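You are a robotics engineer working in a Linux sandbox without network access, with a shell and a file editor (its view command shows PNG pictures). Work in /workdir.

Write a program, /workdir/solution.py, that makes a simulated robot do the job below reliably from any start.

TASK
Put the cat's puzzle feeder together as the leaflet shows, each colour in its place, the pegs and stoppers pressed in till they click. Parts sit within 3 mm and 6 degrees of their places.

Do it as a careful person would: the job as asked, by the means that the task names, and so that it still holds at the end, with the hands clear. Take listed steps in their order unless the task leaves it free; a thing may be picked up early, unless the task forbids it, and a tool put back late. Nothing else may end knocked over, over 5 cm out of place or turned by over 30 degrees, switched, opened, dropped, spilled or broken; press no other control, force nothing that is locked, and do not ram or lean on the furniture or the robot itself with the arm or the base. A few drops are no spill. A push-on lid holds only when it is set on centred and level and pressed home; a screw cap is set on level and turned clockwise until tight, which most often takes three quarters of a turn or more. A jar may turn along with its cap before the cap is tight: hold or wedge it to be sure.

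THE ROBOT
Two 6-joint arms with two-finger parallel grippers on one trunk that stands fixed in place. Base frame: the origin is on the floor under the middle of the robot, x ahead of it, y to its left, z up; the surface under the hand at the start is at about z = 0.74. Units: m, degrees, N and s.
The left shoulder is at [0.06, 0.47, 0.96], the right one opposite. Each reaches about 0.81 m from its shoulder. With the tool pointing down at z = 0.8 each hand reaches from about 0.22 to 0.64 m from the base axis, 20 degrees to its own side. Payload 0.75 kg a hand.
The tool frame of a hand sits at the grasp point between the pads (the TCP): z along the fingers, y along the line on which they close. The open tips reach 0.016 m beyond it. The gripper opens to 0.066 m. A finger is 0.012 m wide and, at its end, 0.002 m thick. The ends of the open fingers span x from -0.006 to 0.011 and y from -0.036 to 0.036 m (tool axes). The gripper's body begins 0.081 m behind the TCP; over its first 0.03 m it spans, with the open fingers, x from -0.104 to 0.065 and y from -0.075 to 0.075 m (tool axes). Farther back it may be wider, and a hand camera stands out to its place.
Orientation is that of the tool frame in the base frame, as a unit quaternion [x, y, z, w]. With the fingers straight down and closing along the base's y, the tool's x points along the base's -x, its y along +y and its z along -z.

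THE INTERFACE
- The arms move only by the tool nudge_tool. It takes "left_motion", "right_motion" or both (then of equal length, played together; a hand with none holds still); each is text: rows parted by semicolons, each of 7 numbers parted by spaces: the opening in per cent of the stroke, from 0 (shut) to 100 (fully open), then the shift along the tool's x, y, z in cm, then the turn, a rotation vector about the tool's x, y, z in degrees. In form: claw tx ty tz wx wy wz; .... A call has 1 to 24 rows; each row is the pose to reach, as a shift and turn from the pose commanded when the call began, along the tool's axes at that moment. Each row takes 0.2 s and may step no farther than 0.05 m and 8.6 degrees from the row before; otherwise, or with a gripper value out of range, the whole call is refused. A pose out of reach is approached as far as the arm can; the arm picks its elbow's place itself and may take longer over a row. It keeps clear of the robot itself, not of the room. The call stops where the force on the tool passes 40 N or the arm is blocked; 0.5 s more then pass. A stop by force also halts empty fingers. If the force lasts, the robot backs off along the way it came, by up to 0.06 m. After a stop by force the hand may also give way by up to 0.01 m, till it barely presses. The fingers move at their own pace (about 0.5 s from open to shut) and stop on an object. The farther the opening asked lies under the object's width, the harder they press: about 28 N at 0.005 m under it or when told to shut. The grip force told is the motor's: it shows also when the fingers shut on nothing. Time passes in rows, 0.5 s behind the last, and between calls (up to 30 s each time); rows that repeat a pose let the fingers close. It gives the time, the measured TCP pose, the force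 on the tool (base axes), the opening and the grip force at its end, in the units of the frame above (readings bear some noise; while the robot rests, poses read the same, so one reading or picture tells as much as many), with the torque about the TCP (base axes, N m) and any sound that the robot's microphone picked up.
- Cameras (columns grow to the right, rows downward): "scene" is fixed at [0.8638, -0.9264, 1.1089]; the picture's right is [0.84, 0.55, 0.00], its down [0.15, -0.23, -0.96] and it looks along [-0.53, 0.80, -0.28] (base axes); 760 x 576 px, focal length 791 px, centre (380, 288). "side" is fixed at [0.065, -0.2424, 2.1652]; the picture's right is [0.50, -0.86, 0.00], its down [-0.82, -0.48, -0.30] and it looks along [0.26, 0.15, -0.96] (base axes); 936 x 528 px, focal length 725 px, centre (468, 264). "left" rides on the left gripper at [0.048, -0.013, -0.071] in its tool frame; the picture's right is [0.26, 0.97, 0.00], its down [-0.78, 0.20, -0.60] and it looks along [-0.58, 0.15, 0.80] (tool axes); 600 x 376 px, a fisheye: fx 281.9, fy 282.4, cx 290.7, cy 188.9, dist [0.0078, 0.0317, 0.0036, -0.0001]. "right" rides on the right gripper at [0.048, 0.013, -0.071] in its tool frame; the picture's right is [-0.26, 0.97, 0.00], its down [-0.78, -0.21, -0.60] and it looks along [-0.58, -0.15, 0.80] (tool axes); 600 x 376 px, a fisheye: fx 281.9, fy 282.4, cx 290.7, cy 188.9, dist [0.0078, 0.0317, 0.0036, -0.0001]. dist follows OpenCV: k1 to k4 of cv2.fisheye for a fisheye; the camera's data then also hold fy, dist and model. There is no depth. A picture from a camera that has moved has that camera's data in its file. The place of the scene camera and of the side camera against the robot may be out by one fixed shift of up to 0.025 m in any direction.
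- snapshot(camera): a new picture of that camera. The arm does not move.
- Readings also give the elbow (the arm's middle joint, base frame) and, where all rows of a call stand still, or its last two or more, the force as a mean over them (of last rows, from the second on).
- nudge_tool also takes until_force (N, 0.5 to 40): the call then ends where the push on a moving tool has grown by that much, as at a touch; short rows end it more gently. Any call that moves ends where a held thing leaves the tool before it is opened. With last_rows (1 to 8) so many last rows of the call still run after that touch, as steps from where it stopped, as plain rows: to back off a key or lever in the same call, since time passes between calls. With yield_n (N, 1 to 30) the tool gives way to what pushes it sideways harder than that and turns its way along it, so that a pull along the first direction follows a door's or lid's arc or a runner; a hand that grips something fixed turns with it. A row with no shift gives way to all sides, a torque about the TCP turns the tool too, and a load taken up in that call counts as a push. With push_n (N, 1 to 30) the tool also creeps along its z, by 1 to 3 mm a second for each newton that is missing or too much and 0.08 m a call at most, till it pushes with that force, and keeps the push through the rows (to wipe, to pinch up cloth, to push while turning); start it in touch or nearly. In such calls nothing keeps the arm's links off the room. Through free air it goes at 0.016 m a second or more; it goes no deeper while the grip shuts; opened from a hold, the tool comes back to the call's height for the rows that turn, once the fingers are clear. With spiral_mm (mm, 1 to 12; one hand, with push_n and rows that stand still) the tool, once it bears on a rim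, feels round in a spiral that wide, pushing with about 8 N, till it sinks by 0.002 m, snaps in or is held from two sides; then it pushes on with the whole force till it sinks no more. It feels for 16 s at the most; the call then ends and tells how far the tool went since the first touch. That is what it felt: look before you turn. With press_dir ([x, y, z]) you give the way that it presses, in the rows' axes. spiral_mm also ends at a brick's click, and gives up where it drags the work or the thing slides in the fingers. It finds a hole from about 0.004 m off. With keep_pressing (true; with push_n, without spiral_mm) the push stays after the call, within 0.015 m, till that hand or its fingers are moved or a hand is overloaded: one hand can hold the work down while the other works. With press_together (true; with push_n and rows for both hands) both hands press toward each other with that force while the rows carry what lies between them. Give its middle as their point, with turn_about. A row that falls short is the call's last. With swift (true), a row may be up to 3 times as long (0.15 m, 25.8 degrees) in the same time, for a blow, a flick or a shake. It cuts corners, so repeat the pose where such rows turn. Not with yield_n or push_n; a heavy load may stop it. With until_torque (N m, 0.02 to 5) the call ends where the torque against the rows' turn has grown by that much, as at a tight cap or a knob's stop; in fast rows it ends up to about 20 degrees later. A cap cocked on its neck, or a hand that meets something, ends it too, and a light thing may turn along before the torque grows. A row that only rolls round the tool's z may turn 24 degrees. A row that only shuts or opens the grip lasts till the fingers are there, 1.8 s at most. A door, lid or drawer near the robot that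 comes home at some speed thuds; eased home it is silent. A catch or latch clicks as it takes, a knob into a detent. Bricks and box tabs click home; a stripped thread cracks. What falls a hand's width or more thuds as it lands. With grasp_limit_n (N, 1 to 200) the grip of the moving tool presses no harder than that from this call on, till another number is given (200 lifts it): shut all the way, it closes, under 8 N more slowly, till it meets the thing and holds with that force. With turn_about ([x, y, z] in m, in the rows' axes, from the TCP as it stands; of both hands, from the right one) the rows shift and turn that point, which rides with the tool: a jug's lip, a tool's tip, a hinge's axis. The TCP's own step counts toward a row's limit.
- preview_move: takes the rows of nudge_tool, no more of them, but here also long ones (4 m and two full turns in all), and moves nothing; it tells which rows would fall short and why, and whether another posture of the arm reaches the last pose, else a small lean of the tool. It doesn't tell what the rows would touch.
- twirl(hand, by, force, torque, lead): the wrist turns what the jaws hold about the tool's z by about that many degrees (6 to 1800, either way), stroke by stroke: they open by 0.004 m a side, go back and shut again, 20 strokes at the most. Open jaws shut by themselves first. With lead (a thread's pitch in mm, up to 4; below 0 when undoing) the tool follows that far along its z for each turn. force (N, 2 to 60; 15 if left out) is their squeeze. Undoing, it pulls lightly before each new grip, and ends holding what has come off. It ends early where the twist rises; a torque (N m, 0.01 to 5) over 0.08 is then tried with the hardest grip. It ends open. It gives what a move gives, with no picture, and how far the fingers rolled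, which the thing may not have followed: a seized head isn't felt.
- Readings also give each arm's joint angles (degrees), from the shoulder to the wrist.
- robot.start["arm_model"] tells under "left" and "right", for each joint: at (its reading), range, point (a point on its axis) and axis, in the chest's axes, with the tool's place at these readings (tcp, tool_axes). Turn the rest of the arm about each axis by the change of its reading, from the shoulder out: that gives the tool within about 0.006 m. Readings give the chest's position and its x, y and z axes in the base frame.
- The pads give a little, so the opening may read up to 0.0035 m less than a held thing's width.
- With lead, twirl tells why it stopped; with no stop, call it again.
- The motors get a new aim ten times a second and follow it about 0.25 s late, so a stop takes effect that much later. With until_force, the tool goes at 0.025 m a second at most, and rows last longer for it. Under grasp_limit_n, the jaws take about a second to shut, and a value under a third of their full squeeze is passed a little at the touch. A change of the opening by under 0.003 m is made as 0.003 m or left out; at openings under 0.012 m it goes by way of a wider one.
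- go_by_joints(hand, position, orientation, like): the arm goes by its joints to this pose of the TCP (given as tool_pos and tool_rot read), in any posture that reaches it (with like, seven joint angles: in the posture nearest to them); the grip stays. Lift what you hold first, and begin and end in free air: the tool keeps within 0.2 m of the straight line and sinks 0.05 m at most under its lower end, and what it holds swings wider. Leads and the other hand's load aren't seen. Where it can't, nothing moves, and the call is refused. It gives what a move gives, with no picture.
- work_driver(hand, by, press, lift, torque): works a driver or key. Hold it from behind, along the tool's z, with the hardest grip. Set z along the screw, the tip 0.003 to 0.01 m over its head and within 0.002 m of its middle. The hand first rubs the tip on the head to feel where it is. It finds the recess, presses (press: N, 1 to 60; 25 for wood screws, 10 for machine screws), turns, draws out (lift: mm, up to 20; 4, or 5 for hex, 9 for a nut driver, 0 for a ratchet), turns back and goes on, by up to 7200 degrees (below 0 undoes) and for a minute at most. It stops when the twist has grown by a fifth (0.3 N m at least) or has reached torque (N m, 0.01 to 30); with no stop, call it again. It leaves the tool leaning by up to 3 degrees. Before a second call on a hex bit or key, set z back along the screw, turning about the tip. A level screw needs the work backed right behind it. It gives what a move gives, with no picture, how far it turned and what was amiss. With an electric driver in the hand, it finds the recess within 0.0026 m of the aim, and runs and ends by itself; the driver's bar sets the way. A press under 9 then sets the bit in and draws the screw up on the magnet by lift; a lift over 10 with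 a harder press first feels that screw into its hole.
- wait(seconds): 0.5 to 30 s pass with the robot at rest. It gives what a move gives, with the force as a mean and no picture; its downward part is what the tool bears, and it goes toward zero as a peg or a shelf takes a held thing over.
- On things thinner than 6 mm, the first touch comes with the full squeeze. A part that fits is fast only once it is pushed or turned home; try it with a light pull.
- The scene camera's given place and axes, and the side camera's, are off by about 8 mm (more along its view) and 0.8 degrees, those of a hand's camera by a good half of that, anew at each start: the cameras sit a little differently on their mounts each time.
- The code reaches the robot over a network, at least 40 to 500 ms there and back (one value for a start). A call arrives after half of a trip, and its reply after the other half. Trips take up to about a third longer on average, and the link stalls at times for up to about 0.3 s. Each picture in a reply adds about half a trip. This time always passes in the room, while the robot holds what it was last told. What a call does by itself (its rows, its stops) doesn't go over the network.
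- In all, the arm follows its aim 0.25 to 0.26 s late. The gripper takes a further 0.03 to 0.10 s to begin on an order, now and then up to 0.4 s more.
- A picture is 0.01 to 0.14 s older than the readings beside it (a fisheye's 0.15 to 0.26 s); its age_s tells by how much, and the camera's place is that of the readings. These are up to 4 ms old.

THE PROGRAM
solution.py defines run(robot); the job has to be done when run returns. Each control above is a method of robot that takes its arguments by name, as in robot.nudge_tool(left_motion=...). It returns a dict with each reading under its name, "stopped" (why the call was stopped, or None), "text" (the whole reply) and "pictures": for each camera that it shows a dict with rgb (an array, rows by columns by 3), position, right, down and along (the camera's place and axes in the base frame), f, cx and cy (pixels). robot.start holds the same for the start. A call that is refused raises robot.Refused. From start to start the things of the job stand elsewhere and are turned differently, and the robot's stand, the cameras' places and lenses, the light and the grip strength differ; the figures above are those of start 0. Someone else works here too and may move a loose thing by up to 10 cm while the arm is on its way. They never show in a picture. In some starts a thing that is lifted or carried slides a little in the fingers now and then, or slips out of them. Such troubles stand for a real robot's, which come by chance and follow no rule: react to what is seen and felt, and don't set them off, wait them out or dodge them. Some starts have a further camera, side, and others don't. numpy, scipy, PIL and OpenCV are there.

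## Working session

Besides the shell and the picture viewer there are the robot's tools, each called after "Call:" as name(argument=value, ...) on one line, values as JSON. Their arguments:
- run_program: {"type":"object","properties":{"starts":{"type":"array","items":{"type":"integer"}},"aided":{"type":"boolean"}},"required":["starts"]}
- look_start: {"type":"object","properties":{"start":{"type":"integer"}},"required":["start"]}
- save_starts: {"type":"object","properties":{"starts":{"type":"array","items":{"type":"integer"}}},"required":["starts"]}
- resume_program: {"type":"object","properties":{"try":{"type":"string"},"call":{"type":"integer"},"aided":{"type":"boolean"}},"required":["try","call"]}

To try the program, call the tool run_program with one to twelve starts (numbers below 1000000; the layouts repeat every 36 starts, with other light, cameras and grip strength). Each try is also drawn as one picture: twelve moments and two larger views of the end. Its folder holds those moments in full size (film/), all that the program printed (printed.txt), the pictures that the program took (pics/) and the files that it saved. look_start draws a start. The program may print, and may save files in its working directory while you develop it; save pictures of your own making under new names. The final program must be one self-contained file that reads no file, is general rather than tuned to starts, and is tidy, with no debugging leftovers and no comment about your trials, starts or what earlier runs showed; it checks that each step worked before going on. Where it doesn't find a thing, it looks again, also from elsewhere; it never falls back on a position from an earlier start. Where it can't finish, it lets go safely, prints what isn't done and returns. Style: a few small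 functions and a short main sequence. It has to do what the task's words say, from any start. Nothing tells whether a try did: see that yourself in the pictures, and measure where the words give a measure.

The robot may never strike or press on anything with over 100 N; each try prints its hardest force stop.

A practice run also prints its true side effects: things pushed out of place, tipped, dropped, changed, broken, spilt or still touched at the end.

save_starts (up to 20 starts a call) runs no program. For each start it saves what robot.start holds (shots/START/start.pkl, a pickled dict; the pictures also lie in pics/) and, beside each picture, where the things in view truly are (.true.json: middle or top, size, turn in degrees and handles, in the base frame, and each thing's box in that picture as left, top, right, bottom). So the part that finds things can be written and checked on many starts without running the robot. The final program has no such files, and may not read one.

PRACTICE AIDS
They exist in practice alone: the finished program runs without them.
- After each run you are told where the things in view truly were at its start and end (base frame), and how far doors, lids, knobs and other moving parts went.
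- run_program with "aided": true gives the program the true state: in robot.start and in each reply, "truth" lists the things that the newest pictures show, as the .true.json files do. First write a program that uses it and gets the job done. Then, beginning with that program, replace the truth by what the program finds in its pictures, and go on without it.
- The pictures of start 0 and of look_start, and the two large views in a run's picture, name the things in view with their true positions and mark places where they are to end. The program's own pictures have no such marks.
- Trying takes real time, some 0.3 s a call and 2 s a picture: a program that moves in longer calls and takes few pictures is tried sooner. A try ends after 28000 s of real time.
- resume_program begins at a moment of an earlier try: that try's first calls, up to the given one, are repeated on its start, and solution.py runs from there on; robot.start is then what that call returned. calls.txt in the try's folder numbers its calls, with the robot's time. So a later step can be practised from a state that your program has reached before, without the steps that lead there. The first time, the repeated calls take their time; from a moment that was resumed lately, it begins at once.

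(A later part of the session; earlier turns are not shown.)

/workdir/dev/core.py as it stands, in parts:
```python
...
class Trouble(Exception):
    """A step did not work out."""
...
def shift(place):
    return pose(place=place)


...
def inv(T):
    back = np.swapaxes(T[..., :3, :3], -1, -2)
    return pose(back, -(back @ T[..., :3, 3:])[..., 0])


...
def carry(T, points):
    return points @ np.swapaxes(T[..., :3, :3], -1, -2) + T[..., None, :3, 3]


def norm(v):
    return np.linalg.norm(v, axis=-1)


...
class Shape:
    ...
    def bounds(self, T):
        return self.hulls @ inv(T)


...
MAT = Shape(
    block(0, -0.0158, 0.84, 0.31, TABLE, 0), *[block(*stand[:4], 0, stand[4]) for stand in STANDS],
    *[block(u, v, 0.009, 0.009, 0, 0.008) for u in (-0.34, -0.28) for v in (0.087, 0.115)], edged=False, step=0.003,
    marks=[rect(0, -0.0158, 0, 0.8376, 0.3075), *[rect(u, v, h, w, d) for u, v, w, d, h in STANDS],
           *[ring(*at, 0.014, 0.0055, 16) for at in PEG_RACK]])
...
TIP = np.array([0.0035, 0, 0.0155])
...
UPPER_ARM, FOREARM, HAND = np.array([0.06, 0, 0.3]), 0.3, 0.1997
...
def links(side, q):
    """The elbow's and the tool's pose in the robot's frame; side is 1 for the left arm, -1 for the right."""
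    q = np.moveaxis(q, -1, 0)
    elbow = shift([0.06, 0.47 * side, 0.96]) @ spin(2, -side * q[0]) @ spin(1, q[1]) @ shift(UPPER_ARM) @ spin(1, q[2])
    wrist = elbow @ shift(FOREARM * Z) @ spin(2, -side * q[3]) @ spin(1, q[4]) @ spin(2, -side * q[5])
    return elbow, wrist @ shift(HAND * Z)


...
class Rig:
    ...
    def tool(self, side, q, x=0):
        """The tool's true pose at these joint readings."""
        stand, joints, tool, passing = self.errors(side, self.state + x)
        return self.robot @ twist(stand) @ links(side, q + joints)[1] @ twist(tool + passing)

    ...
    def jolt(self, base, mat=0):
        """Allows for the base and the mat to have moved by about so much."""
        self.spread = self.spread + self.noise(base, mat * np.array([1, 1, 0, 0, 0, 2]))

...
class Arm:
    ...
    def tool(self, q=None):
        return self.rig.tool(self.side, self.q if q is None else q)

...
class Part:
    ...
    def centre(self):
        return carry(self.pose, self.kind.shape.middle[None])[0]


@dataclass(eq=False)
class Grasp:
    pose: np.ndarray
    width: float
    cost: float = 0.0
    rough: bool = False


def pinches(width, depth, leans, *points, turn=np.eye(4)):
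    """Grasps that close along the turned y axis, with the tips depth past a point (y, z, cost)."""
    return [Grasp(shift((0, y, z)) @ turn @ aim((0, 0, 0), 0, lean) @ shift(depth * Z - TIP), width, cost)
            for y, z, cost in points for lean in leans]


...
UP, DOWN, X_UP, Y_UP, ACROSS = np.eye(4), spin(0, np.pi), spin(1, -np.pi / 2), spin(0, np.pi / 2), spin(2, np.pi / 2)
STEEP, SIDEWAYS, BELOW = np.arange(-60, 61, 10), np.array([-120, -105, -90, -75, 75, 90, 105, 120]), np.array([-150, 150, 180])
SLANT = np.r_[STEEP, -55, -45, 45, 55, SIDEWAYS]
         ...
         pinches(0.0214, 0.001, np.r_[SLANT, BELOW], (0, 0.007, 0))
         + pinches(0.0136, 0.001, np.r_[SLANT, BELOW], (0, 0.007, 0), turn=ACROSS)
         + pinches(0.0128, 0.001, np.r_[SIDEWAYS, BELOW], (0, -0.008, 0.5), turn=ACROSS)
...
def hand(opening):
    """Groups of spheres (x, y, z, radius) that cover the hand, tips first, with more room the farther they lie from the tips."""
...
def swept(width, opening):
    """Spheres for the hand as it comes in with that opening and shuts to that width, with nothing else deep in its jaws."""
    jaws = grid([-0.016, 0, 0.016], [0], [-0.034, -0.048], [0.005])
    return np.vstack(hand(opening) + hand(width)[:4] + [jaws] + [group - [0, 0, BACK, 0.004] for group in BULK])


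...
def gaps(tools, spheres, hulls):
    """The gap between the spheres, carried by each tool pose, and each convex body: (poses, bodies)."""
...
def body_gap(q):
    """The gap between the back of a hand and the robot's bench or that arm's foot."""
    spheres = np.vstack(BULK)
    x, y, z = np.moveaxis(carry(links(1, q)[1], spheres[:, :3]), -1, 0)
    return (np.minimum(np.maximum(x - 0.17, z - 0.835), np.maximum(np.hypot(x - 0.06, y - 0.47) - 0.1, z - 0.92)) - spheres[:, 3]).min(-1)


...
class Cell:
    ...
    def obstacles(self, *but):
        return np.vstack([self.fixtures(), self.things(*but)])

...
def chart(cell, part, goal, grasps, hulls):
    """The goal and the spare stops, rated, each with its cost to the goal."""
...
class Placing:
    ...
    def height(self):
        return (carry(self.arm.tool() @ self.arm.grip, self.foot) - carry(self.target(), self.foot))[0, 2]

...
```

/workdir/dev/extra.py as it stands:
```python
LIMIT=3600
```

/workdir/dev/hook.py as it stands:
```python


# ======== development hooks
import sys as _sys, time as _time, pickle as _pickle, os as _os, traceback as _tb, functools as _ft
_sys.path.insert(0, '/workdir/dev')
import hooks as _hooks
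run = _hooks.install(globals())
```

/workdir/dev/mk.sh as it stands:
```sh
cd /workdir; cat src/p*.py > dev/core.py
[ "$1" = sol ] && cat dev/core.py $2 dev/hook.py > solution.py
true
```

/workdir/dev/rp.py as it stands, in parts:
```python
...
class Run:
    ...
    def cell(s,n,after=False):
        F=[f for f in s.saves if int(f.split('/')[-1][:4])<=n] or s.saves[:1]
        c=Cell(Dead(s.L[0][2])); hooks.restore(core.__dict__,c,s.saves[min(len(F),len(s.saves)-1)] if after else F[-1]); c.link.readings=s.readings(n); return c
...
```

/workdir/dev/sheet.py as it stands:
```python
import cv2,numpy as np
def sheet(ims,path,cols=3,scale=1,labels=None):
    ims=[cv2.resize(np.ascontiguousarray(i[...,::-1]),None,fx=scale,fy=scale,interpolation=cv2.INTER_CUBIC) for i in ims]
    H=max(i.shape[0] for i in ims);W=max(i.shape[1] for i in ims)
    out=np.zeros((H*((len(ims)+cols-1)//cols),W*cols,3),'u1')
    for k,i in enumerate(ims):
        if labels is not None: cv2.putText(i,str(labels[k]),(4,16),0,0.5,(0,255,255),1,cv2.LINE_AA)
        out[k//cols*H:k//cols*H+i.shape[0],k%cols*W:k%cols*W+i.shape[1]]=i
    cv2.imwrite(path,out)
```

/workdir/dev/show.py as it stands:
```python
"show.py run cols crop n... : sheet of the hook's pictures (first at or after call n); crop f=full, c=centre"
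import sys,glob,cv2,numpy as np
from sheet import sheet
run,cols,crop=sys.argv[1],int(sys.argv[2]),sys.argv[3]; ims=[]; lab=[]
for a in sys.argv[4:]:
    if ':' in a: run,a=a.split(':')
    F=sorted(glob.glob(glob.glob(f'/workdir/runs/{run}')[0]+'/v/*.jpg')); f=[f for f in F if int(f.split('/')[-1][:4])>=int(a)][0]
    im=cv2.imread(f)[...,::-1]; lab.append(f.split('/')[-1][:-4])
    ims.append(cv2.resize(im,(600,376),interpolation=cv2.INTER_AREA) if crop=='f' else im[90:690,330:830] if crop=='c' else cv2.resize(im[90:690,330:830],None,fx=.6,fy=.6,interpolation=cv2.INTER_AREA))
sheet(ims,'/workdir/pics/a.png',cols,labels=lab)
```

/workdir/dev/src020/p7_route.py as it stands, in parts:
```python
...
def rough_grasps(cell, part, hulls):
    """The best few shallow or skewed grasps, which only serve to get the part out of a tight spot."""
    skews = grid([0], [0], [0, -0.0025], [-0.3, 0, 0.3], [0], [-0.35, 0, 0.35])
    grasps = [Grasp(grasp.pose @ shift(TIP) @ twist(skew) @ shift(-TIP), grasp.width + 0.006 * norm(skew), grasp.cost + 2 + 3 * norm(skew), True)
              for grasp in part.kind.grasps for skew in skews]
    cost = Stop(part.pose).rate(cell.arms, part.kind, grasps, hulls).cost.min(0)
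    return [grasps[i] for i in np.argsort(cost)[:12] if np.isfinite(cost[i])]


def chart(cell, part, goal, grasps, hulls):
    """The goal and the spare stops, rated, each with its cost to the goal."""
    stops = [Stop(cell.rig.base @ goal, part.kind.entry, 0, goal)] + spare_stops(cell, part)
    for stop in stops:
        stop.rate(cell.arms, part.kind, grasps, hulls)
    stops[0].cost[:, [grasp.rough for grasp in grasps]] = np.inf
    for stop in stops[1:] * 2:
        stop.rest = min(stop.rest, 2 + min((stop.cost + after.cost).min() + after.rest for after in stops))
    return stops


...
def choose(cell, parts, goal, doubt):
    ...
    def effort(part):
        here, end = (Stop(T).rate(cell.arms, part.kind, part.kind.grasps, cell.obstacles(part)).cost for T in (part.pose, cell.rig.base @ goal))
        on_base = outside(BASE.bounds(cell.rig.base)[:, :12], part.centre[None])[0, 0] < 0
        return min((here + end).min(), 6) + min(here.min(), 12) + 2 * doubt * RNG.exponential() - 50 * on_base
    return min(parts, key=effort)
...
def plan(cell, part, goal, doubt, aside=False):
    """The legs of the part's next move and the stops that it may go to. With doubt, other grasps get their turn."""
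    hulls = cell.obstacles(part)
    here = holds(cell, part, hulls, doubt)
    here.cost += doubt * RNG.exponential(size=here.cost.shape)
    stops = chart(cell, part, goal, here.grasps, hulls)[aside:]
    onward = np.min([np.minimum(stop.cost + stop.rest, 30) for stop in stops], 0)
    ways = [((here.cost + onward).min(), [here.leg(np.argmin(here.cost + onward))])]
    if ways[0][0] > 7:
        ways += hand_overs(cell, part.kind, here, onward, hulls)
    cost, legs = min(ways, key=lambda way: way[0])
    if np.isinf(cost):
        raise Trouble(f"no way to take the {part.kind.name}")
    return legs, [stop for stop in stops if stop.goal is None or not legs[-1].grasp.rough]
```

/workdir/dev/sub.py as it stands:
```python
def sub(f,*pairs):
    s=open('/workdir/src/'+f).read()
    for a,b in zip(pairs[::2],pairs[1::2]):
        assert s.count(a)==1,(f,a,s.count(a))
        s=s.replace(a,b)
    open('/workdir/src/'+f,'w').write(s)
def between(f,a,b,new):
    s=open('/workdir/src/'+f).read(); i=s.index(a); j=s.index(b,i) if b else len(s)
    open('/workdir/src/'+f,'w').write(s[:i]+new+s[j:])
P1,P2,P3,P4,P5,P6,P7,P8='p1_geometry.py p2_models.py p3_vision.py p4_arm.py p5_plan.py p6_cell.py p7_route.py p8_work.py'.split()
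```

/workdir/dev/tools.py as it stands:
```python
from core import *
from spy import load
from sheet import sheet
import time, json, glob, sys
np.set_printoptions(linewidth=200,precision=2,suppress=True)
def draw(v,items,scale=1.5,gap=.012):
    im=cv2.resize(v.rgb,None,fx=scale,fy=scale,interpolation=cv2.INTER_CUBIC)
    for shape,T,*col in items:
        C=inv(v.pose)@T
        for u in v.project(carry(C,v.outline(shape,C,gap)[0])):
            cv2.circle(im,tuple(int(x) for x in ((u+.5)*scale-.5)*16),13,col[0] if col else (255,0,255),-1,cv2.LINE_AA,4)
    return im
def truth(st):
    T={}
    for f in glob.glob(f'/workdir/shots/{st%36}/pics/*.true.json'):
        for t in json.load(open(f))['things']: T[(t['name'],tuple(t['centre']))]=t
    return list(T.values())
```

```bash
cd /workdir/dev; cat a4.py; ls ../runs/020_start306/v | sed -n '/^06[2-9]/p' | tr '\n' ' '; sed -n 1,200p ../src/p1_geometry.py | sed -n '95,177p'; cat ../src/p2_models.py
```

```text
"a4.py RUN:n ... : replans from a saved state"
from rp import *
def lean(T): return '%.0f'%(np.degrees(np.arccos(-T[2,2]))*(1 if T[2,0]<0 else -1))
for a in sys.argv[1:]:
    name,n=a.split(':'); n=int(n); R=Run(name); c=R.cell(n); L=open(R.dir+'/trace.txt').read().split('\n')
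    l=[l for l in L if l[5:10]=='plan ' and int(l[:4])<=n][-1]; at=np.array(re.search(r'\[(.*?)\]',l).group(1).split(),float)/1e3
    G=[l for l in L if '=====' in l and int(l[:4])<=n]; p=min(c.parts,key=lambda p:norm(p.centre-at))
    g=min(p.kind.goals,key=lambda g:norm(g[:3,3]*1e3-np.array(re.search(r'\[(.*?)\]',G[-1]).group(1).split(),float))) if G else p.kind.goals[0]
    print(a,re.sub(' +',' ',l[5:150])); t=time.time()
    try:
        legs,stops=plan(c,p,g,0,'True' in l)
        print('   ->',' > '.join('%s%s w%.0f o%.0f lean %s c%.1f'%(l.arm.name,'*'*l.grasp.rough,l.grasp.width*1e3,l.opening*1e3,lean(l.tool),l.grasp.cost) for l in legs),'%.1fs'%(time.time()-t))
        k=[x is legs[-1].grasp for x in stops[0].grasps].index(True); i=c.arms.index(legs[-1].arm); s=min(stops,key=lambda s:s.cost[i,k]+s.rest)
        print('      then',(s.pose[:3,3]*1e3).round(),'goal' if s.goal is not None else '','cost %.1f rest %.1f'%(s.cost[i,k],s.rest))
    except Trouble as e: print('   ->',e)
0622_grip.jpg 0624_grip.jpg 0633_check.jpg 0633_plan.pkl 0635_check.jpg 0642_grip.jpg 0645_grip.jpg 0648_grip.jpg 0655_grip.jpg 0662_grip.jpg 0669_grip.jpg 0679_grip.jpg 0686_grip.jpg     return np.array([[x + i * width / 2, y + j * depth / 2, z] for i, j in ((-1, -1), (1, -1), (1, 1), (-1, 1))])


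def block(x, y, width, depth, low, high):
    return np.vstack([rect(x, y, low, width, depth), rect(x, y, high, width, depth)])


def lathe(*profile):
    return np.vstack([ring(0, 0, z, radius * 1.003) for radius, z in profile])


def faces(points):
    return np.unique(ConvexHull(points).equations.round(6), axis=0)


def outside(planes, points):
    """How far each point lies outside each convex body: (bodies, points)."""
    return (planes[..., :3] @ points.T + planes[..., 3:]).max(-2)


def hidden(eye, points, planes, grow=0.0):
    """Which points lie behind any of the convex bodies, seen from the eye."""
    near = planes[..., :3] @ eye[:, None] + planes[..., 3:] - grow
    far = planes[..., :3] @ points.T + planes[..., 3:] - grow
    cross = near / (near - far + 1e-12)
    enter, leave = np.where(near >= far, cross, 0).max(-2), np.where(near < far, cross, 1).min(-2)
    return (np.maximum(enter, 0) < np.minimum(leave, 1)).any(0)


def creases(points):
    """The edges of a convex body: both ends and the normals of both faces."""
    hull = ConvexHull(points)
    normal = hull.equations[:, :3]
    return [(points[corner[k - 1]], points[corner[k - 2]], normal[i], normal[j])
            for i, corner in enumerate(hull.simplices) for k, j in enumerate(hull.neighbors[i])
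            if i < j and normal[i] @ normal[j] < 0.99999]


class Shape:
    """A body made of convex pieces, with sampled edges. Marks are loops drawn on faces that look up."""
    SIDES = np.vstack([ring(0, 0, 0, 1, 12), Z, -Z])

    def __init__(self, *pieces, marks=(), edged=True, step=0.0015):
        self.corners = np.vstack(pieces)
        self.middle = (self.corners.min(0) + self.corners.max(0)) / 2
        self.radius = norm(self.corners - self.middle).max()
        self.hulls = np.array([np.c_[self.SIDES, -(piece @ self.SIDES.T).max(0)] for piece in pieces])
        self.pieces = [faces(piece)[None] for piece in pieces if edged]
        edges = [edge for piece in pieces if edged for edge in creases(piece)]
        edges += [(a, b, Z, Z) for loop in marks for a, b in zip(loop, np.roll(loop, -1, 0))]
        a, b, left, right = map(np.array, zip(*edges))
        count = np.ceil(norm(b - a) / step).astype(int)
        i = np.repeat(np.arange(len(a)), count)
        along = (np.concatenate([np.arange(n) for n in count]) + 0.5) / count[i]
        points = a[i] + along[:, None] * (b - a)[i]
        mark = (left == right).all(1)[i]
        keep = np.ones(len(i), bool)
        for piece, sign in product(self.pieces, (1, -1)):
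            keep &= mark | (outside(piece, points + sign * 1e-4 * unit(left - right)[i])[0] > -1e-6)
        i = i[keep]
        self.points, self.along, self.left, self.right = points[keep], unit(b - a)[i], left[i], right[i]
        self.length = (norm(b - a) / count)[i]
        self.mark, picks = mark[keep], [0]
        for _ in range(39):
            picks.append(norm(self.points[:, None] - self.points[picks]).min(1).argmax())
        self.samples = self.points[picks]
        self.sharp = self.mark | ((self.left * self.right).sum(1) < 0.6)

    def outline(self, eye, gap):
        """Edge points seen from the eye, about gap radians apart: places, directions and how plain they should be."""
        sight = eye - self.points
        left, right = (sight * self.left).sum(1) > 0, (sight * self.right).sum(1) > 0
        i = np.flatnonzero((left != right) | (left & self.sharp))
        run = np.cumsum(self.length[i] * norm(np.cross(sight[i], self.along[i])) / norm(sight[i]) ** 2)
        i = i[np.diff(run // gap, prepend=-1) > 0]
        for piece in self.pieces:
            i = i[~hidden(eye, self.points[i], piece, -2e-4)]
        return self.points[i], self.along[i], np.where((left != right) | self.mark, 1, 0.3)[i]

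    def bounds(self, T):
        return self.hulls @ inv(T)


# ---------------------------------------------------------------- the kit

TABLE, DECK, MAT_HEIGHT = -0.012, 0.022, 0.752
POST_HOLES = [(-0.135, 0.06), (-0.015, 0.06)]
TALL_HOLES = [(0.045, 0.07), (0.133, 0.07), (0.089, 0.024)]
SHORT_HOLES = [(0.089, 0.07), (0.045, 0.024), (0.133, 0.024)]
FENCE_SLOTS = [(0.056, -0.052), (0.094, -0.052), (0.132, -0.052)]
RECESSES = [(-0.125, -0.054), (-0.064, -0.054), (-0.003, -0.054)]
PEG_RACK = [(u, v) for u in (0.245, 0.3, 0.355) for v in (0.032, 0.088)]
STOPPER_RACK = [(-0.218, 0.022), (-0.218, 0.078)]
STANDS = [(0.3, 0.06, 0.17, 0.1, 0.014), (0.29, -0.085, 0.13, 0.084, 0.012), (-0.335, 0.025, 0.1, 0.036, 0.016),
          (-0.218, 0.05, 0.028, 0.096, 0.015)]

BASE = Shape(block(0, 0, 0.32, 0.2, 0, DECK), edged=False, marks=[
    rect(0, 0, DECK, 0.32, 0.2), *[rect(*at, DECK, 0.0144, 0.0223) for at in POST_HOLES],
    *[ring(*at, DECK, 0.0051, 16) for at in TALL_HOLES + SHORT_HOLES],
    *[rect(*at, DECK, 0.0067, 0.0707) for at in FENCE_SLOTS], *[ring(*at, DECK, 0.0227) for at in RECESSES]])
MAT = Shape(
    block(0, -0.0158, 0.84, 0.31, TABLE, 0), *[block(*stand[:4], 0, stand[4]) for stand in STANDS],
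    *[block(u, v, 0.009, 0.009, 0, 0.008) for u in (-0.34, -0.28) for v in (0.087, 0.115)], edged=False, step=0.003,
    marks=[rect(0, -0.0158, 0, 0.8376, 0.3075), *[rect(u, v, h, w, d) for u, v, w, d, h in STANDS],
           *[ring(*at, 0.014, 0.0055, 16) for at in PEG_RACK]])
LEAFLET = Shape(block(0, 0.1485, 0.42, 0.297, -0.15, 0), edged=False, step=0.006, marks=[rect(0, 0.1485, 0, 0.42, 0.297)])
LEAN = shift((TABLE + 0.005) * Z) @ spin(0, 60 * DEG)


def peg(height):
    head = [(0.009 * np.cos(a), height - 0.009 + 0.009 * np.sin(a)) for a in np.radians([0, 22, 45, 67, 85])]
    return Shape(lathe((0.009, 0), *head), lathe((0.0049, 0.001), (0.0049, -0.011), (0.003, -0.013)))


def fence():
    y = np.array([-0.035, -0.031, -0.0215, -0.0135, -0.004, 0.004, 0.0135, 0.0215, 0.031, 0.035])
    top = 0.0368 + 0.0036 * np.cos(y * 2 * np.pi / 0.035)
    return Shape(*[np.array([(x, y[k], z) for x in (-0.003, 0.003) for k in piece for z in (0, top[k])])
                   for piece in ((0, 1, 2), (2, 3), (3, 4, 5, 6), (6, 7), (7, 8, 9))])


POST = Shape(block(0, 0, 0.0138, 0.0218, 0, 0.0615), *[block(0, y, 0.0138, 0.0073, 0.0615, 0.085) for y in (-0.00725, 0.00725)])
DRUM = Shape(lathe((0.0162, -0.05), (0.019, -0.0472), (0.019, 0.0472), (0.0162, 0.05)), lathe((0.002, -0.069), (0.002, 0.069)))
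STOPPER = Shape(block(0, 0, 0.0136, 0.0214, 0, 0.012), block(0, 0, 0.0128, 0.0063, -0.014, 0.001))
TALL, SHORT, FENCE = peg(0.052), peg(0.03), fence()
WELL = Shape(lathe((0.022, 0), (0.022, 0.03)), marks=[ring(0, 0, 0.03, 0.0192)])
COVER = Shape(lathe((0.024, 0.007), (0.024, 0.0105)), lathe((0.0077, 0.01), (0.0077, 0.026), (0.005, 0.029)),
              lathe((0.018, 0), (0.018, 0.008)))


# ---------------------------------------------------------------- the arms

TIP = np.array([0.0035, 0, 0.0155])
STROKE, SIGHT = 0.066, np.array([-0.48, 0, 0.88])
LIMITS = np.radians([[-170, -98, 16, -168, 12, -168], [170, 69.5, 170, 168, 119, 168]])
MOUNTS = {1: pose(Rotation.from_quat([0.24892, 0.19166, -0.57908, -0.75231]).as_matrix(), [0.048, -0.013, -0.071]),
          -1: pose(Rotation.from_quat([0.19166, 0.24892, -0.75231, -0.57908]).as_matrix(), [0.048, 0.013, -0.071])}
UPPER_ARM, FOREARM, HAND = np.array([0.06, 0, 0.3]), 0.3, 0.1997
FINGER = [np.array([(-0.0013, 0, 0.0155), (0.0084, 0, 0.0155), (-0.0013, 0.0023, 0.0155), (0.0084, 0.0023, 0.0155),
                    (-0.027, 0.007, -0.056), (-0.027, 0.02, -0.056), (0.0195, 0.0055, -0.04), (0.0205, 0.0285, -0.044),
                    (0, 0.03, -0.06)]),
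          np.vstack([ring(0.0205, -0.054, y, 0.0095, 12)[:, [0, 2, 1]] for y in (0.006, 0.029)]),
          block(-0.0025, 0.018, 0.049, 0.024, -0.085, -0.06)]
FINGER_FACETS = [np.linspace(corners, np.roll(corners, -1, 0), 12, axis=1).reshape(-1, 3)
                 for piece in FINGER for corners in piece[ConvexHull(piece).simplices]]
FINGER_EDGES = [((-0.0013, 0, 0.0155), (0.0084, 0, 0.0155), 4), ((-0.0013, 0, 0.0155), (-0.025, 0.0065, -0.05), 30),
                ((0.0084, 0.0023, 0.0155), (0.0165, 0.02, -0.025), 22)]


class OpenFingers:
    """The edges of the open fingers that the hand's own camera sees."""

    @staticmethod
    def outline(*_):
        points = np.vstack([np.linspace(a, b, n + 2)[1:-1] for a, b, n in FINGER_EDGES]) + 0.03295 * Y
        along = np.vstack([np.tile(unit(np.subtract(b, a)), (n, 1)) for a, b, n in FINGER_EDGES])
        points, along = (np.vstack([a, a * [1, -1, 1]]) for a in (points, along))
        return points, along, np.ones(len(points))


def links(side, q):
    """The elbow's and the tool's pose in the robot's frame; side is 1 for the left arm, -1 for the right."""
    q = np.moveaxis(q, -1, 0)
    elbow = shift([0.06, 0.47 * side, 0.96]) @ spin(2, -side * q[0]) @ spin(1, q[1]) @ shift(UPPER_ARM) @ spin(1, q[2])
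    wrist = elbow @ shift(FOREARM * Z) @ spin(2, -side * q[3]) @ spin(1, q[4]) @ spin(2, -side * q[5])
    return elbow, wrist @ shift(HAND * Z)


def solve_arm(side, tool):
    """The joint angles for tool poses in the robot's frame; out of reach the elbow comes out straight."""
    wrist = tool[..., :3, 3] - HAND * tool[..., :3, 2] - [0.06, 0.47 * side, 0.96]
    upper, kink = norm(UPPER_ARM), np.arctan2(UPPER_ARM[0], UPPER_ARM[2])
    bend = np.arccos(np.clip((norm(wrist) ** 2 - upper ** 2 - FOREARM ** 2) / (2 * upper * FOREARM), -1, 1))
    waist = np.arctan2(wrist[..., 1], wrist[..., 0])
    shoulder = (np.arctan2(norm(wrist[..., :2]), wrist[..., 2]) - kink
                - np.arctan2(FOREARM * np.sin(bend), upper + FOREARM * np.cos(bend)))
    rest = spin(1, -shoulder - bend - kink) @ spin(2, -waist) @ tool
    return np.stack([-side * waist, shoulder, bend + kink, -side * np.arctan2(rest[..., 1, 2], rest[..., 0, 2]),
                     np.arccos(np.clip(rest[..., 2, 2], -1, 1)), -side * np.arctan2(rest[..., 2, 1], -rest[..., 2, 0])], -1)


def aim(place, heading, lean=0, roll=0):
    """A tool pose that points down and leans toward the heading (degrees), where its camera looks unless rolled."""
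    return shift(place) @ spin(2, heading * DEG) @ spin(1, np.pi - lean * DEG) @ spin(2, roll * DEG)
```

```bash
cd /workdir/dev; cat rp.py | head -60; ls ../runs/020_start306/film; python show.py 020_start306 2 c 648 2>&1 | tail -2
```

```text
"Helpers to revisit a logged run."
from tools import *
import pickle, hooks, core
class Dead:
    def __init__(s,start): s.start=start
class Run:
    def __init__(s,name):
        s.dir=glob.glob('/workdir/runs/'+name)[0]; s.L=load(s.dir+'/log.pkl'); s.saves=sorted(glob.glob(s.dir+'/v/*.pkl'))
        s.snaps=[n for n,(m,k,r) in enumerate(s.L) if m=='snapshot']; s.files=sorted(f for f in glob.glob(s.dir+'/pics/*.png') if not f.split('/')[-1].startswith('000'))
        s.files.sort(key=lambda f:int(f.split('/')[-1].split('_')[0]))
    def picture(s,n):
        m,k,r=s.L[n]; p=dict(r['pictures'][k['camera']]); f=s.files[s.snaps.index(n)]; assert k['camera'] in f; p['rgb']=cv2.imread(f)[...,::-1].copy(); return p
    def readings(s,n):
        r={}
        for m,k,x in s.L[max(0,n-6):n+1]: r.update(x)
        return r
    def cell(s,n,after=False):
        F=[f for f in s.saves if int(f.split('/')[-1][:4])<=n] or s.saves[:1]
        c=Cell(Dead(s.L[0][2])); hooks.restore(core.__dict__,c,s.saves[min(len(F),len(s.saves)-1)] if after else F[-1]); c.link.readings=s.readings(n); return c
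    def view(s,c,n):
        c.link.readings=s.readings(n); arm=[a for a in c.arms if a.name==s.L[n][1]['camera']][0]; return View(s.picture(n),arm)
00_0s.png
01_41s.png
02_116s.png
03_165s.png
04_230s.png
05_390s.png
06_569s.png
07_864s.png
08_1009s.png
09_1194s.png
10_1471s.png
11_1661s.png
```

```bash
cd /workdir/dev; export OMP_NUM_THREADS=1; cat > d1.py <<'E'
from rp import *
R=Run('020_start306'); c=R.cell(652)
a=c.arms[0]; q=a.q; print(np.degrees(q).round(1), a.tool()[:3,3]*1e3, a.width)
names=['ground']+['mat']*len(MAT.hulls)+['base','leaflet']+[p.kind.name+str((p.centre*1e3).round()) for p in c.parts for _ in p.kind.shape.hulls]
H=c.obstacles()
for i,g in enumerate(hand(a.width)):
    G=gaps(a.tool()[None],g,H)[0]; k=G.argmin(); print(i,names[k],'%.1f'%(G[k]*1e3))
print('body',body_gap(q))
el,T=links(a.side,q); print('elbow',el[:3,3].round(3),'wrist',(T@shift(-HAND*Z))[:3,3].round(3),'tool',T[:3,3].round(3))
print('leaflet',(inv(c.rig.robot)@c.leaflet).round(3))
print('other',links(1,c.arms[1].q)[1][:3,3].round(3))
for n in (645,647,650,652,654): 
    m,k,r=R.L[n]; print(n,m,np.round(r['right_joint angles'],1) if 'right_joint angles' in r else '', np.round(r.get('right_contact_force',0),1), np.round(r.get('right_wrist_torque',0),2))
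for n in (646,649,651,653): print(n,np.round(R.L[n][1]['like'],1))
E
python d1.py
```

```text
[27.2 61.  49.3 56.2 66.8 80.5] [94.3 77.3 69.9] 0.0163
0 tall peg[45. 70. 41.] 22.3
1 tall peg[45. 70. 41.] 25.2
2 tall peg[133.  70.  41.] 28.5
3 tall peg[133.  70.  41.] 15.1
4 tall peg[133.  70.  41.] 21.1
5 tall peg[133.  70.  41.] -1.9
6 tall peg[133.  70.  41.] 21.1
7 tall peg[133.  70.  41.] 0.5
8 tall peg[133.  70.  41.] 22.4
9 tall peg[133.  70.  41.] 4.0
10 tall peg[133.  70.  41.] 26.9
11 mat 28.4
12 tall peg[45. 70. 41.] 63.2
13 tall peg[133.  70.  41.] 42.1
body 0.30108933618501277
elbow [ 0.3 -0.3  1.1] wrist [ 0.6 -0.2  0.9] tool [ 0.5 -0.1  0.8]
leaflet [[-0.1  0.5 -0.9  0.7]
 [-1.  -0.1  0.1  0. ]
 [ 0.   0.9  0.5  0.7]
 [ 0.   0.   0.   1. ]]
other [0.3 0.5 1. ]
645 snapshot  0 0
647 wait [27.2 60.   0.  50.9 55.1 66.8 81.3] [-14.5  -6.9   5.7] [-0.2 -0.  -0.2]
650 wait [27.2 60.3  0.  50.7 55.9 66.5 80.7] [-12.1  -6.5  10. ] [-0.3  0.2  0.1]
652 wait [27.2 61.2  0.  49.1 56.2 66.9 80.5] [-9.1 -5.9 14.2] [-0.5  0.1 -0.1]
654 wait [27.2 60.2  0.  50.5 55.  67.2 81.6] [15.1  7.6 -2.4] [-0.   0.1  0.1]
646 [26.8 59.6  0.  50.2 55.3 66.7 81. ]
649 [27.  60.5  0.  49.9 55.5 66.5 80.6]
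651 [27.3 61.6  0.  49.8 55.5 66.  79.9]
653 [27.1 58.1  0.  50.9 55.  66.9 81.6]
```

View /workdir/runs/020_start306/v/0648_grip.jpg

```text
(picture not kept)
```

```bash
cd /workdir/dev; export OMP_NUM_THREADS=1; cat > d1.py <<'E'
from rp import *
R=Run('020_start306'); c=R.cell(647)
a=c.arms[0]; T=a.tool()
peg=[p for p in c.parts if p.kind.name=='tall peg' and abs(p.centre[0]-.133)<.005][0]; H=peg.kind.shape.bounds(peg.pose)
for dz in range(0,-28,-3):
    t=shift(dz*1e-3*Z)@T
    print(dz,[round(gaps(t[None],g,H).min()*1e3,1) for g in hand(.018)], (carry(inv(t)@peg.pose,np.array([[0,0,.043]]))*1e3).round())
E
python d1.py
```

```text
0 [np.float64(33.4), np.float64(27.4), np.float64(23.4), np.float64(11.9), np.float64(16.5), np.float64(-1.5), np.float64(18.1), np.float64(1.1), np.float64(19.5), np.float64(5.0), np.float64(28.6), np.float64(37.4), np.float64(63.6), np.float64(43.8)] [[-24. -13. -22.]]
-3 [np.float64(33.4), np.float64(27.4), np.float64(23.4), np.float64(11.9), np.float64(16.5), np.float64(-4.5), np.float64(18.0), np.float64(-1.9), np.float64(19.5), np.float64(2.0), np.float64(25.6), np.float64(37.4), np.float64(60.6), np.float64(40.8)] [[-22. -13. -24.]]
-6 [np.float64(33.4), np.float64(27.4), np.float64(23.4), np.float64(11.9), np.float64(16.5), np.float64(-7.5), np.float64(17.7), np.float64(-4.5), np.float64(19.5), np.float64(0.0), np.float64(22.7), np.float64(37.4), np.float64(57.6), np.float64(37.8)] [[-20. -13. -26.]]
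-9 [np.float64(33.4), np.float64(27.4), np.float64(23.4), np.float64(11.9), np.float64(16.5), np.float64(-7.7), np.float64(17.7), np.float64(-4.5), np.float64(19.5), np.float64(0.0), np.float64(20.3), np.float64(37.4), np.float64(54.6), np.float64(34.8)] [[-18. -13. -28.]]
-12 [np.float64(33.4), np.float64(27.4), np.float64(23.4), np.float64(11.9), np.float64(16.5), np.float64(-7.7), np.float64(17.7), np.float64(-4.5), np.float64(18.3), np.float64(0.0), np.float64(20.3), np.float64(37.4), np.float64(51.6), np.float64(31.8)] [[-15. -13. -30.]]
-15 [np.float64(33.4), np.float64(27.4), np.float64(23.4), np.float64(11.9), np.float64(16.5), np.float64(-7.7), np.float64(17.7), np.float64(-4.5), np.float64(15.3), np.float64(0.0), np.float64(20.3), np.float64(37.4), np.float64(48.6), np.float64(28.8)] [[-13. -13. -32.]]
-18 [np.float64(33.4), np.float64(27.4), np.float64(23.4), np.float64(11.9), np.float64(16.5), np.float64(-7.7), np.float64(17.7), np.float64(-4.5), np.float64(14.8), np.float64(0.0), np.float64(20.3), np.float64(37.4), np.float64(45.6), np.float64(25.8)] [[-11. -13. -34.]]
-21 [np.float64(33.4), np.float64(27.4), np.float64(23.4), np.float64(11.9), np.float64(16.5), np.float64(-7.7), np.float64(17.7), np.float64(-4.5), np.float64(14.8), np.float64(0.0), np.float64(20.3), np.float64(37.4), np.float64(42.6), np.float64(24.8)] [[ -8. -13. -36.]]
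-24 [np.float64(33.4), np.float64(27.4), np.float64(23.4), np.float64(11.9), np.float64(16.5), np.float64(-7.7), np.float64(17.7), np.float64(-4.5), np.float64(14.8), np.float64(0.0), np.float64(20.3), np.float64(37.4), np.float64(39.6), np.float64(24.8)] [[ -6. -13. -38.]]
-27 [np.float64(33.4), np.float64(27.4), np.float64(23.4), np.float64(11.9), np.float64(16.5), np.float64(-7.7), np.float64(17.7), np.float64(-6.1), np.float64(14.8), np.float64(0.0), np.float64(20.0), np.float64(37.4), np.float64(36.6), np.float64(24.8)] [[ -4. -13. -40.]]
```

```bash
cd /workdir/dev; export OMP_NUM_THREADS=1; cat > e.py <<'E'
from sub import *
sub(P5,'hand(width)[:4] + [jaws]','hand(width)[:10] + [jaws]',
'''class Grasp:
    pose: np.ndarray
    width: float
    cost: float = 0.0
    rough: bool = False
''','''class Grasp:
    """The tool's pose in the part's frame. The risk counts only when the part is fitted; a rough grasp never fits it."""
    pose: np.ndarray
    width: float
    cost: float = 0.0
    risk: float = 0.0

    @property
    def rough(self):
        return np.isinf(self.risk)
''',
'def pinches(width, depth, leans, *points, turn=np.eye(4)):','def pinches(width, depth, leans, *points, turn=np.eye(4), risk=0):',
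'shift(depth * Z - TIP), width, cost)','shift(depth * Z - TIP), width, cost, risk)',
'pinches(0.0136, 0.001, np.r_[SLANT, BELOW], (0, 0.007, 0), turn=ACROSS)','pinches(0.0136, 0.001, np.r_[SLANT, BELOW], (0, 0.007, 0), turn=ACROSS, risk=3)')
sub(P7,'grasp.cost + 2 + 3 * norm(skew), True)','grasp.cost + 2 + 3 * norm(skew), np.inf)',
'    stops[0].cost[:, [grasp.rough for grasp in grasps]] = np.inf\n','    stops[0].cost += [grasp.risk for grasp in grasps]\n',
'''        return min((here + end).min(), 6)''','''        return min((here + end + [grasp.risk for grasp in part.kind.grasps]).min(), 6)''',
'''    return legs, [stop for stop in stops if stop.goal is None or not legs[-1].grasp.rough]
''','''    stops[0].rest += legs[-1].grasp.risk * (not aside) if False else 0
''')
E
sed -n '/^def plan/,$p' ../src/p7_route.py
```

```text
def plan(cell, part, goal, doubt, aside=False):
    """The legs of the part's next move and the stops that it may go to. With doubt, other grasps get their turn."""
    hulls = cell.obstacles(part)
    here = holds(cell, part, hulls, doubt)
    here.cost += doubt * RNG.exponential(size=here.cost.shape)
    stops = chart(cell, part, goal, here.grasps, hulls)[aside:]
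    onward = np.min([np.minimum(stop.cost + stop.rest, 30) for stop in stops], 0)
    ways = [((here.cost + onward).min(), [here.leg(np.argmin(here.cost + onward))])]
    if ways[0][0] > 7:
        ways += hand_overs(cell, part.kind, here, onward, hulls)
    cost, legs = min(ways, key=lambda way: way[0])
    if np.isinf(cost):
        raise Trouble(f"no way to take the {part.kind.name}")
    return legs, [stop for stop in stops if stop.goal is None or not legs[-1].grasp.rough]
```

```bash
cd /workdir/dev; export OMP_NUM_THREADS=1 OPENBLAS_NUM_THREADS=1; python - <<'E'
s=open('e.py').read()
i=s.index("'''    return legs, [stop for")
s=s[:i]+"""'''    return legs, [stop for stop in stops if stop.goal is None or not legs[-1].grasp.rough]
''','''    end.rest = legs[-1].grasp.risk
    return legs, stops
''','''    stops = chart(cell, part, goal, here.grasps, hulls)[aside:]
''','''    end, *spares = chart(cell, part, goal, here.grasps, hulls)
    stops = spares if aside else [end, *spares]
''')
sub(P8,'''        self.cell.rig.jolt(2e-4)
''','''        self.cell.rig.jolt(2e-4)
        if attempt > 1 and self.height() > entry + 0.004:
            raise Trouble(f"something is in the {arm.held.kind.name}'s way")
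''')
"""
open('e.py','w').write(s)
E
python e.py && sh mk.sh && python a4.py 020_start306:633 020_start306:160 020_start307:140 020_start319:235 020_start338:230 018_start287:720 018_start287:905 018_start276:812 018_start257:440
```

```text
020_start306:633 plan short peg [489.7 -88.8 -3. ] up [ 1. -0. -0.] right w18 o34 lean 40 c0.0 doubt 0.0 (False,)Traceback (most recent call last):
  File "/workdir/dev/a4.py", line 12, in <module>
    print('   ->',' > '.join('%s%s w%.0f o%.0f lean %s c%.1f'%(l.arm.name,'*'*l.grasp.rough,l.grasp.width*1e3,l.opening*1e3,lean(l.tool),l.grasp.cost) for l in legs),'%.1fs'%(time.time()-t))
                  ~~~~~~~~~~^^^^^^^^^^^^^^^^^^^^^^^^^^^^^^^^^^^^^^^^^^^^^^^^^^^^^^^^^^^^^^^^^^^^^^^^^^^^^^^^^^^^^^^^^^^^^^^^^^^^^^^^^^^^^^^^^^^^^^^^^^^^^^^^^^^^^^^^^
  File "/workdir/dev/a4.py", line 12, in <genexpr>
    print('   ->',' > '.join('%s%s w%.0f o%.0f lean %s c%.1f'%(l.arm.name,'*'*l.grasp.rough,l.grasp.width*1e3,l.opening*1e3,lean(l.tool),l.grasp.cost) for l in legs),'%.1fs'%(time.time()-t))
                                                                          ~~~^~~~~~~~~~~~~~
TypeError: can't multiply sequence by non-int of type 'numpy.bool'
```

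```bash
cd /workdir/dev; export OMP_NUM_THREADS=1 OPENBLAS_NUM_THREADS=1; sed -i 's/return np.isinf(self.risk)/return self.risk == np.inf/' ../src/p5_plan.py; sh mk.sh && python a4.py 020_start306:633 020_start306:160 020_start307:140 020_start319:235 020_start338:230 018_start287:720 018_start287:905 018_start276:812 018_start257:440
```

```text
020_start306:633 plan short peg [489.7 -88.8 -3. ] up [ 1. -0. -0.] right w18 o34 lean 40 c0.0 doubt 0.0 (False,)
   -> right w18 o34 lean 40 c0.0 1.3s
      then [355.  32.  14.]  cost 0.6 rest 4.6
020_start306:160 plan drum [-384. 123.6 21.1] up [1. 0. 0.1] left w38 o54 lean 16 c0.0 doubt 0.0 (False,)
   -> left w38 o54 lean 16 c0.0 0.9s
      then [-75.  59.  72.] goal cost 1.8 rest 0.0
020_start307:140 plan drum [-402. 112.1 19.8] up [ 1. -0.1 0. ] left w38 o54 lean 22 c0.0 doubt 0.0 (False,)
   -> left w38 o54 lean 22 c0.0 1.0s
      then [-75.  60.  72.] goal cost 2.2 rest 0.0
020_start319:235 plan stopper [-476.4 -108.4 -1.3] up [ 0. 1. -0.] left w14 o30 lean 45 c0.0 doubt 0.0 (False,)
   -> left w14 o30 lean 45 c0.0 0.6s
      then [-15.  59.  93.] goal cost 5.0 rest 3.0
020_start338:230 plan stopper [-508.4 2.2 -1.3] up [ 0. 1. -0.] left w14 o30 lean 45 c0.0 doubt 0.0 (False,)
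   -> left w14 o30 lean 45 c0.0 0.7s
      then [-134.   60.   93.] goal cost 4.9 rest 3.0
018_start287:720 plan short peg [ -58. -136.7 31. ] up [1. 0. 0.] right w18 o34 lean 40 c0.0 doubt 0.0 (False,)
   -> left w18 o34 lean 15 c0.0 1.4s
      then [-482. -100.   -3.]  cost 0.7 rest 4.4
018_start287:905 plan short peg [354.1 32.8 22.5] up [-0. -0. 1.] right w18 o34 lean -0 c0.0 doubt 0.8 (False,)
   -> right w18 o34 lean -10 c0.0 1.3s
      then [  41. -112.   22.] goal cost 0.3 rest 0.0
018_start276:812 plan tall peg [500.9 -88.4 -3. ] up [ 1. -0. 0.] right w18 o34 lean 40 c0.0 doubt 0.0 (False,)
   -> right w18 o34 lean 40 c0.0 1.1s
      then [89. 23. 22.] goal cost 0.6 rest 0.0
018_start257:440 plan tall peg [354.5 33. 33.5] up [-0. -0. 1.] right w18 o34 lean -10 c0.0 doubt 0.0 (False,)
   -> right w18 o34 lean -10 c0.0 1.2s
      then [ 16. -90.  22.] goal cost 0.1 rest 0.0
```

```bash
cd /workdir/dev; export OMP_NUM_THREADS=1 OPENBLAS_NUM_THREADS=1; grep -n STOPPER_RACK ../src/*; sed -i '/^STOPPER_RACK/d' ../src/p2_models.py; sh mk.sh sol dev/extra.py; timeout 500 python dry.py 006_start37 | tail -3; rm -f /tmp/stop
```

```text
../src/p2_models.py:10:STOPPER_RACK = [(-0.218, 0.022), (-0.218, 0.078)]
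po po dr st st ta ta ta sh sh sh fe fe fe we we we re ye bl ok | calls 780 troubles 0 real 62 cpu 63 MB 206
```

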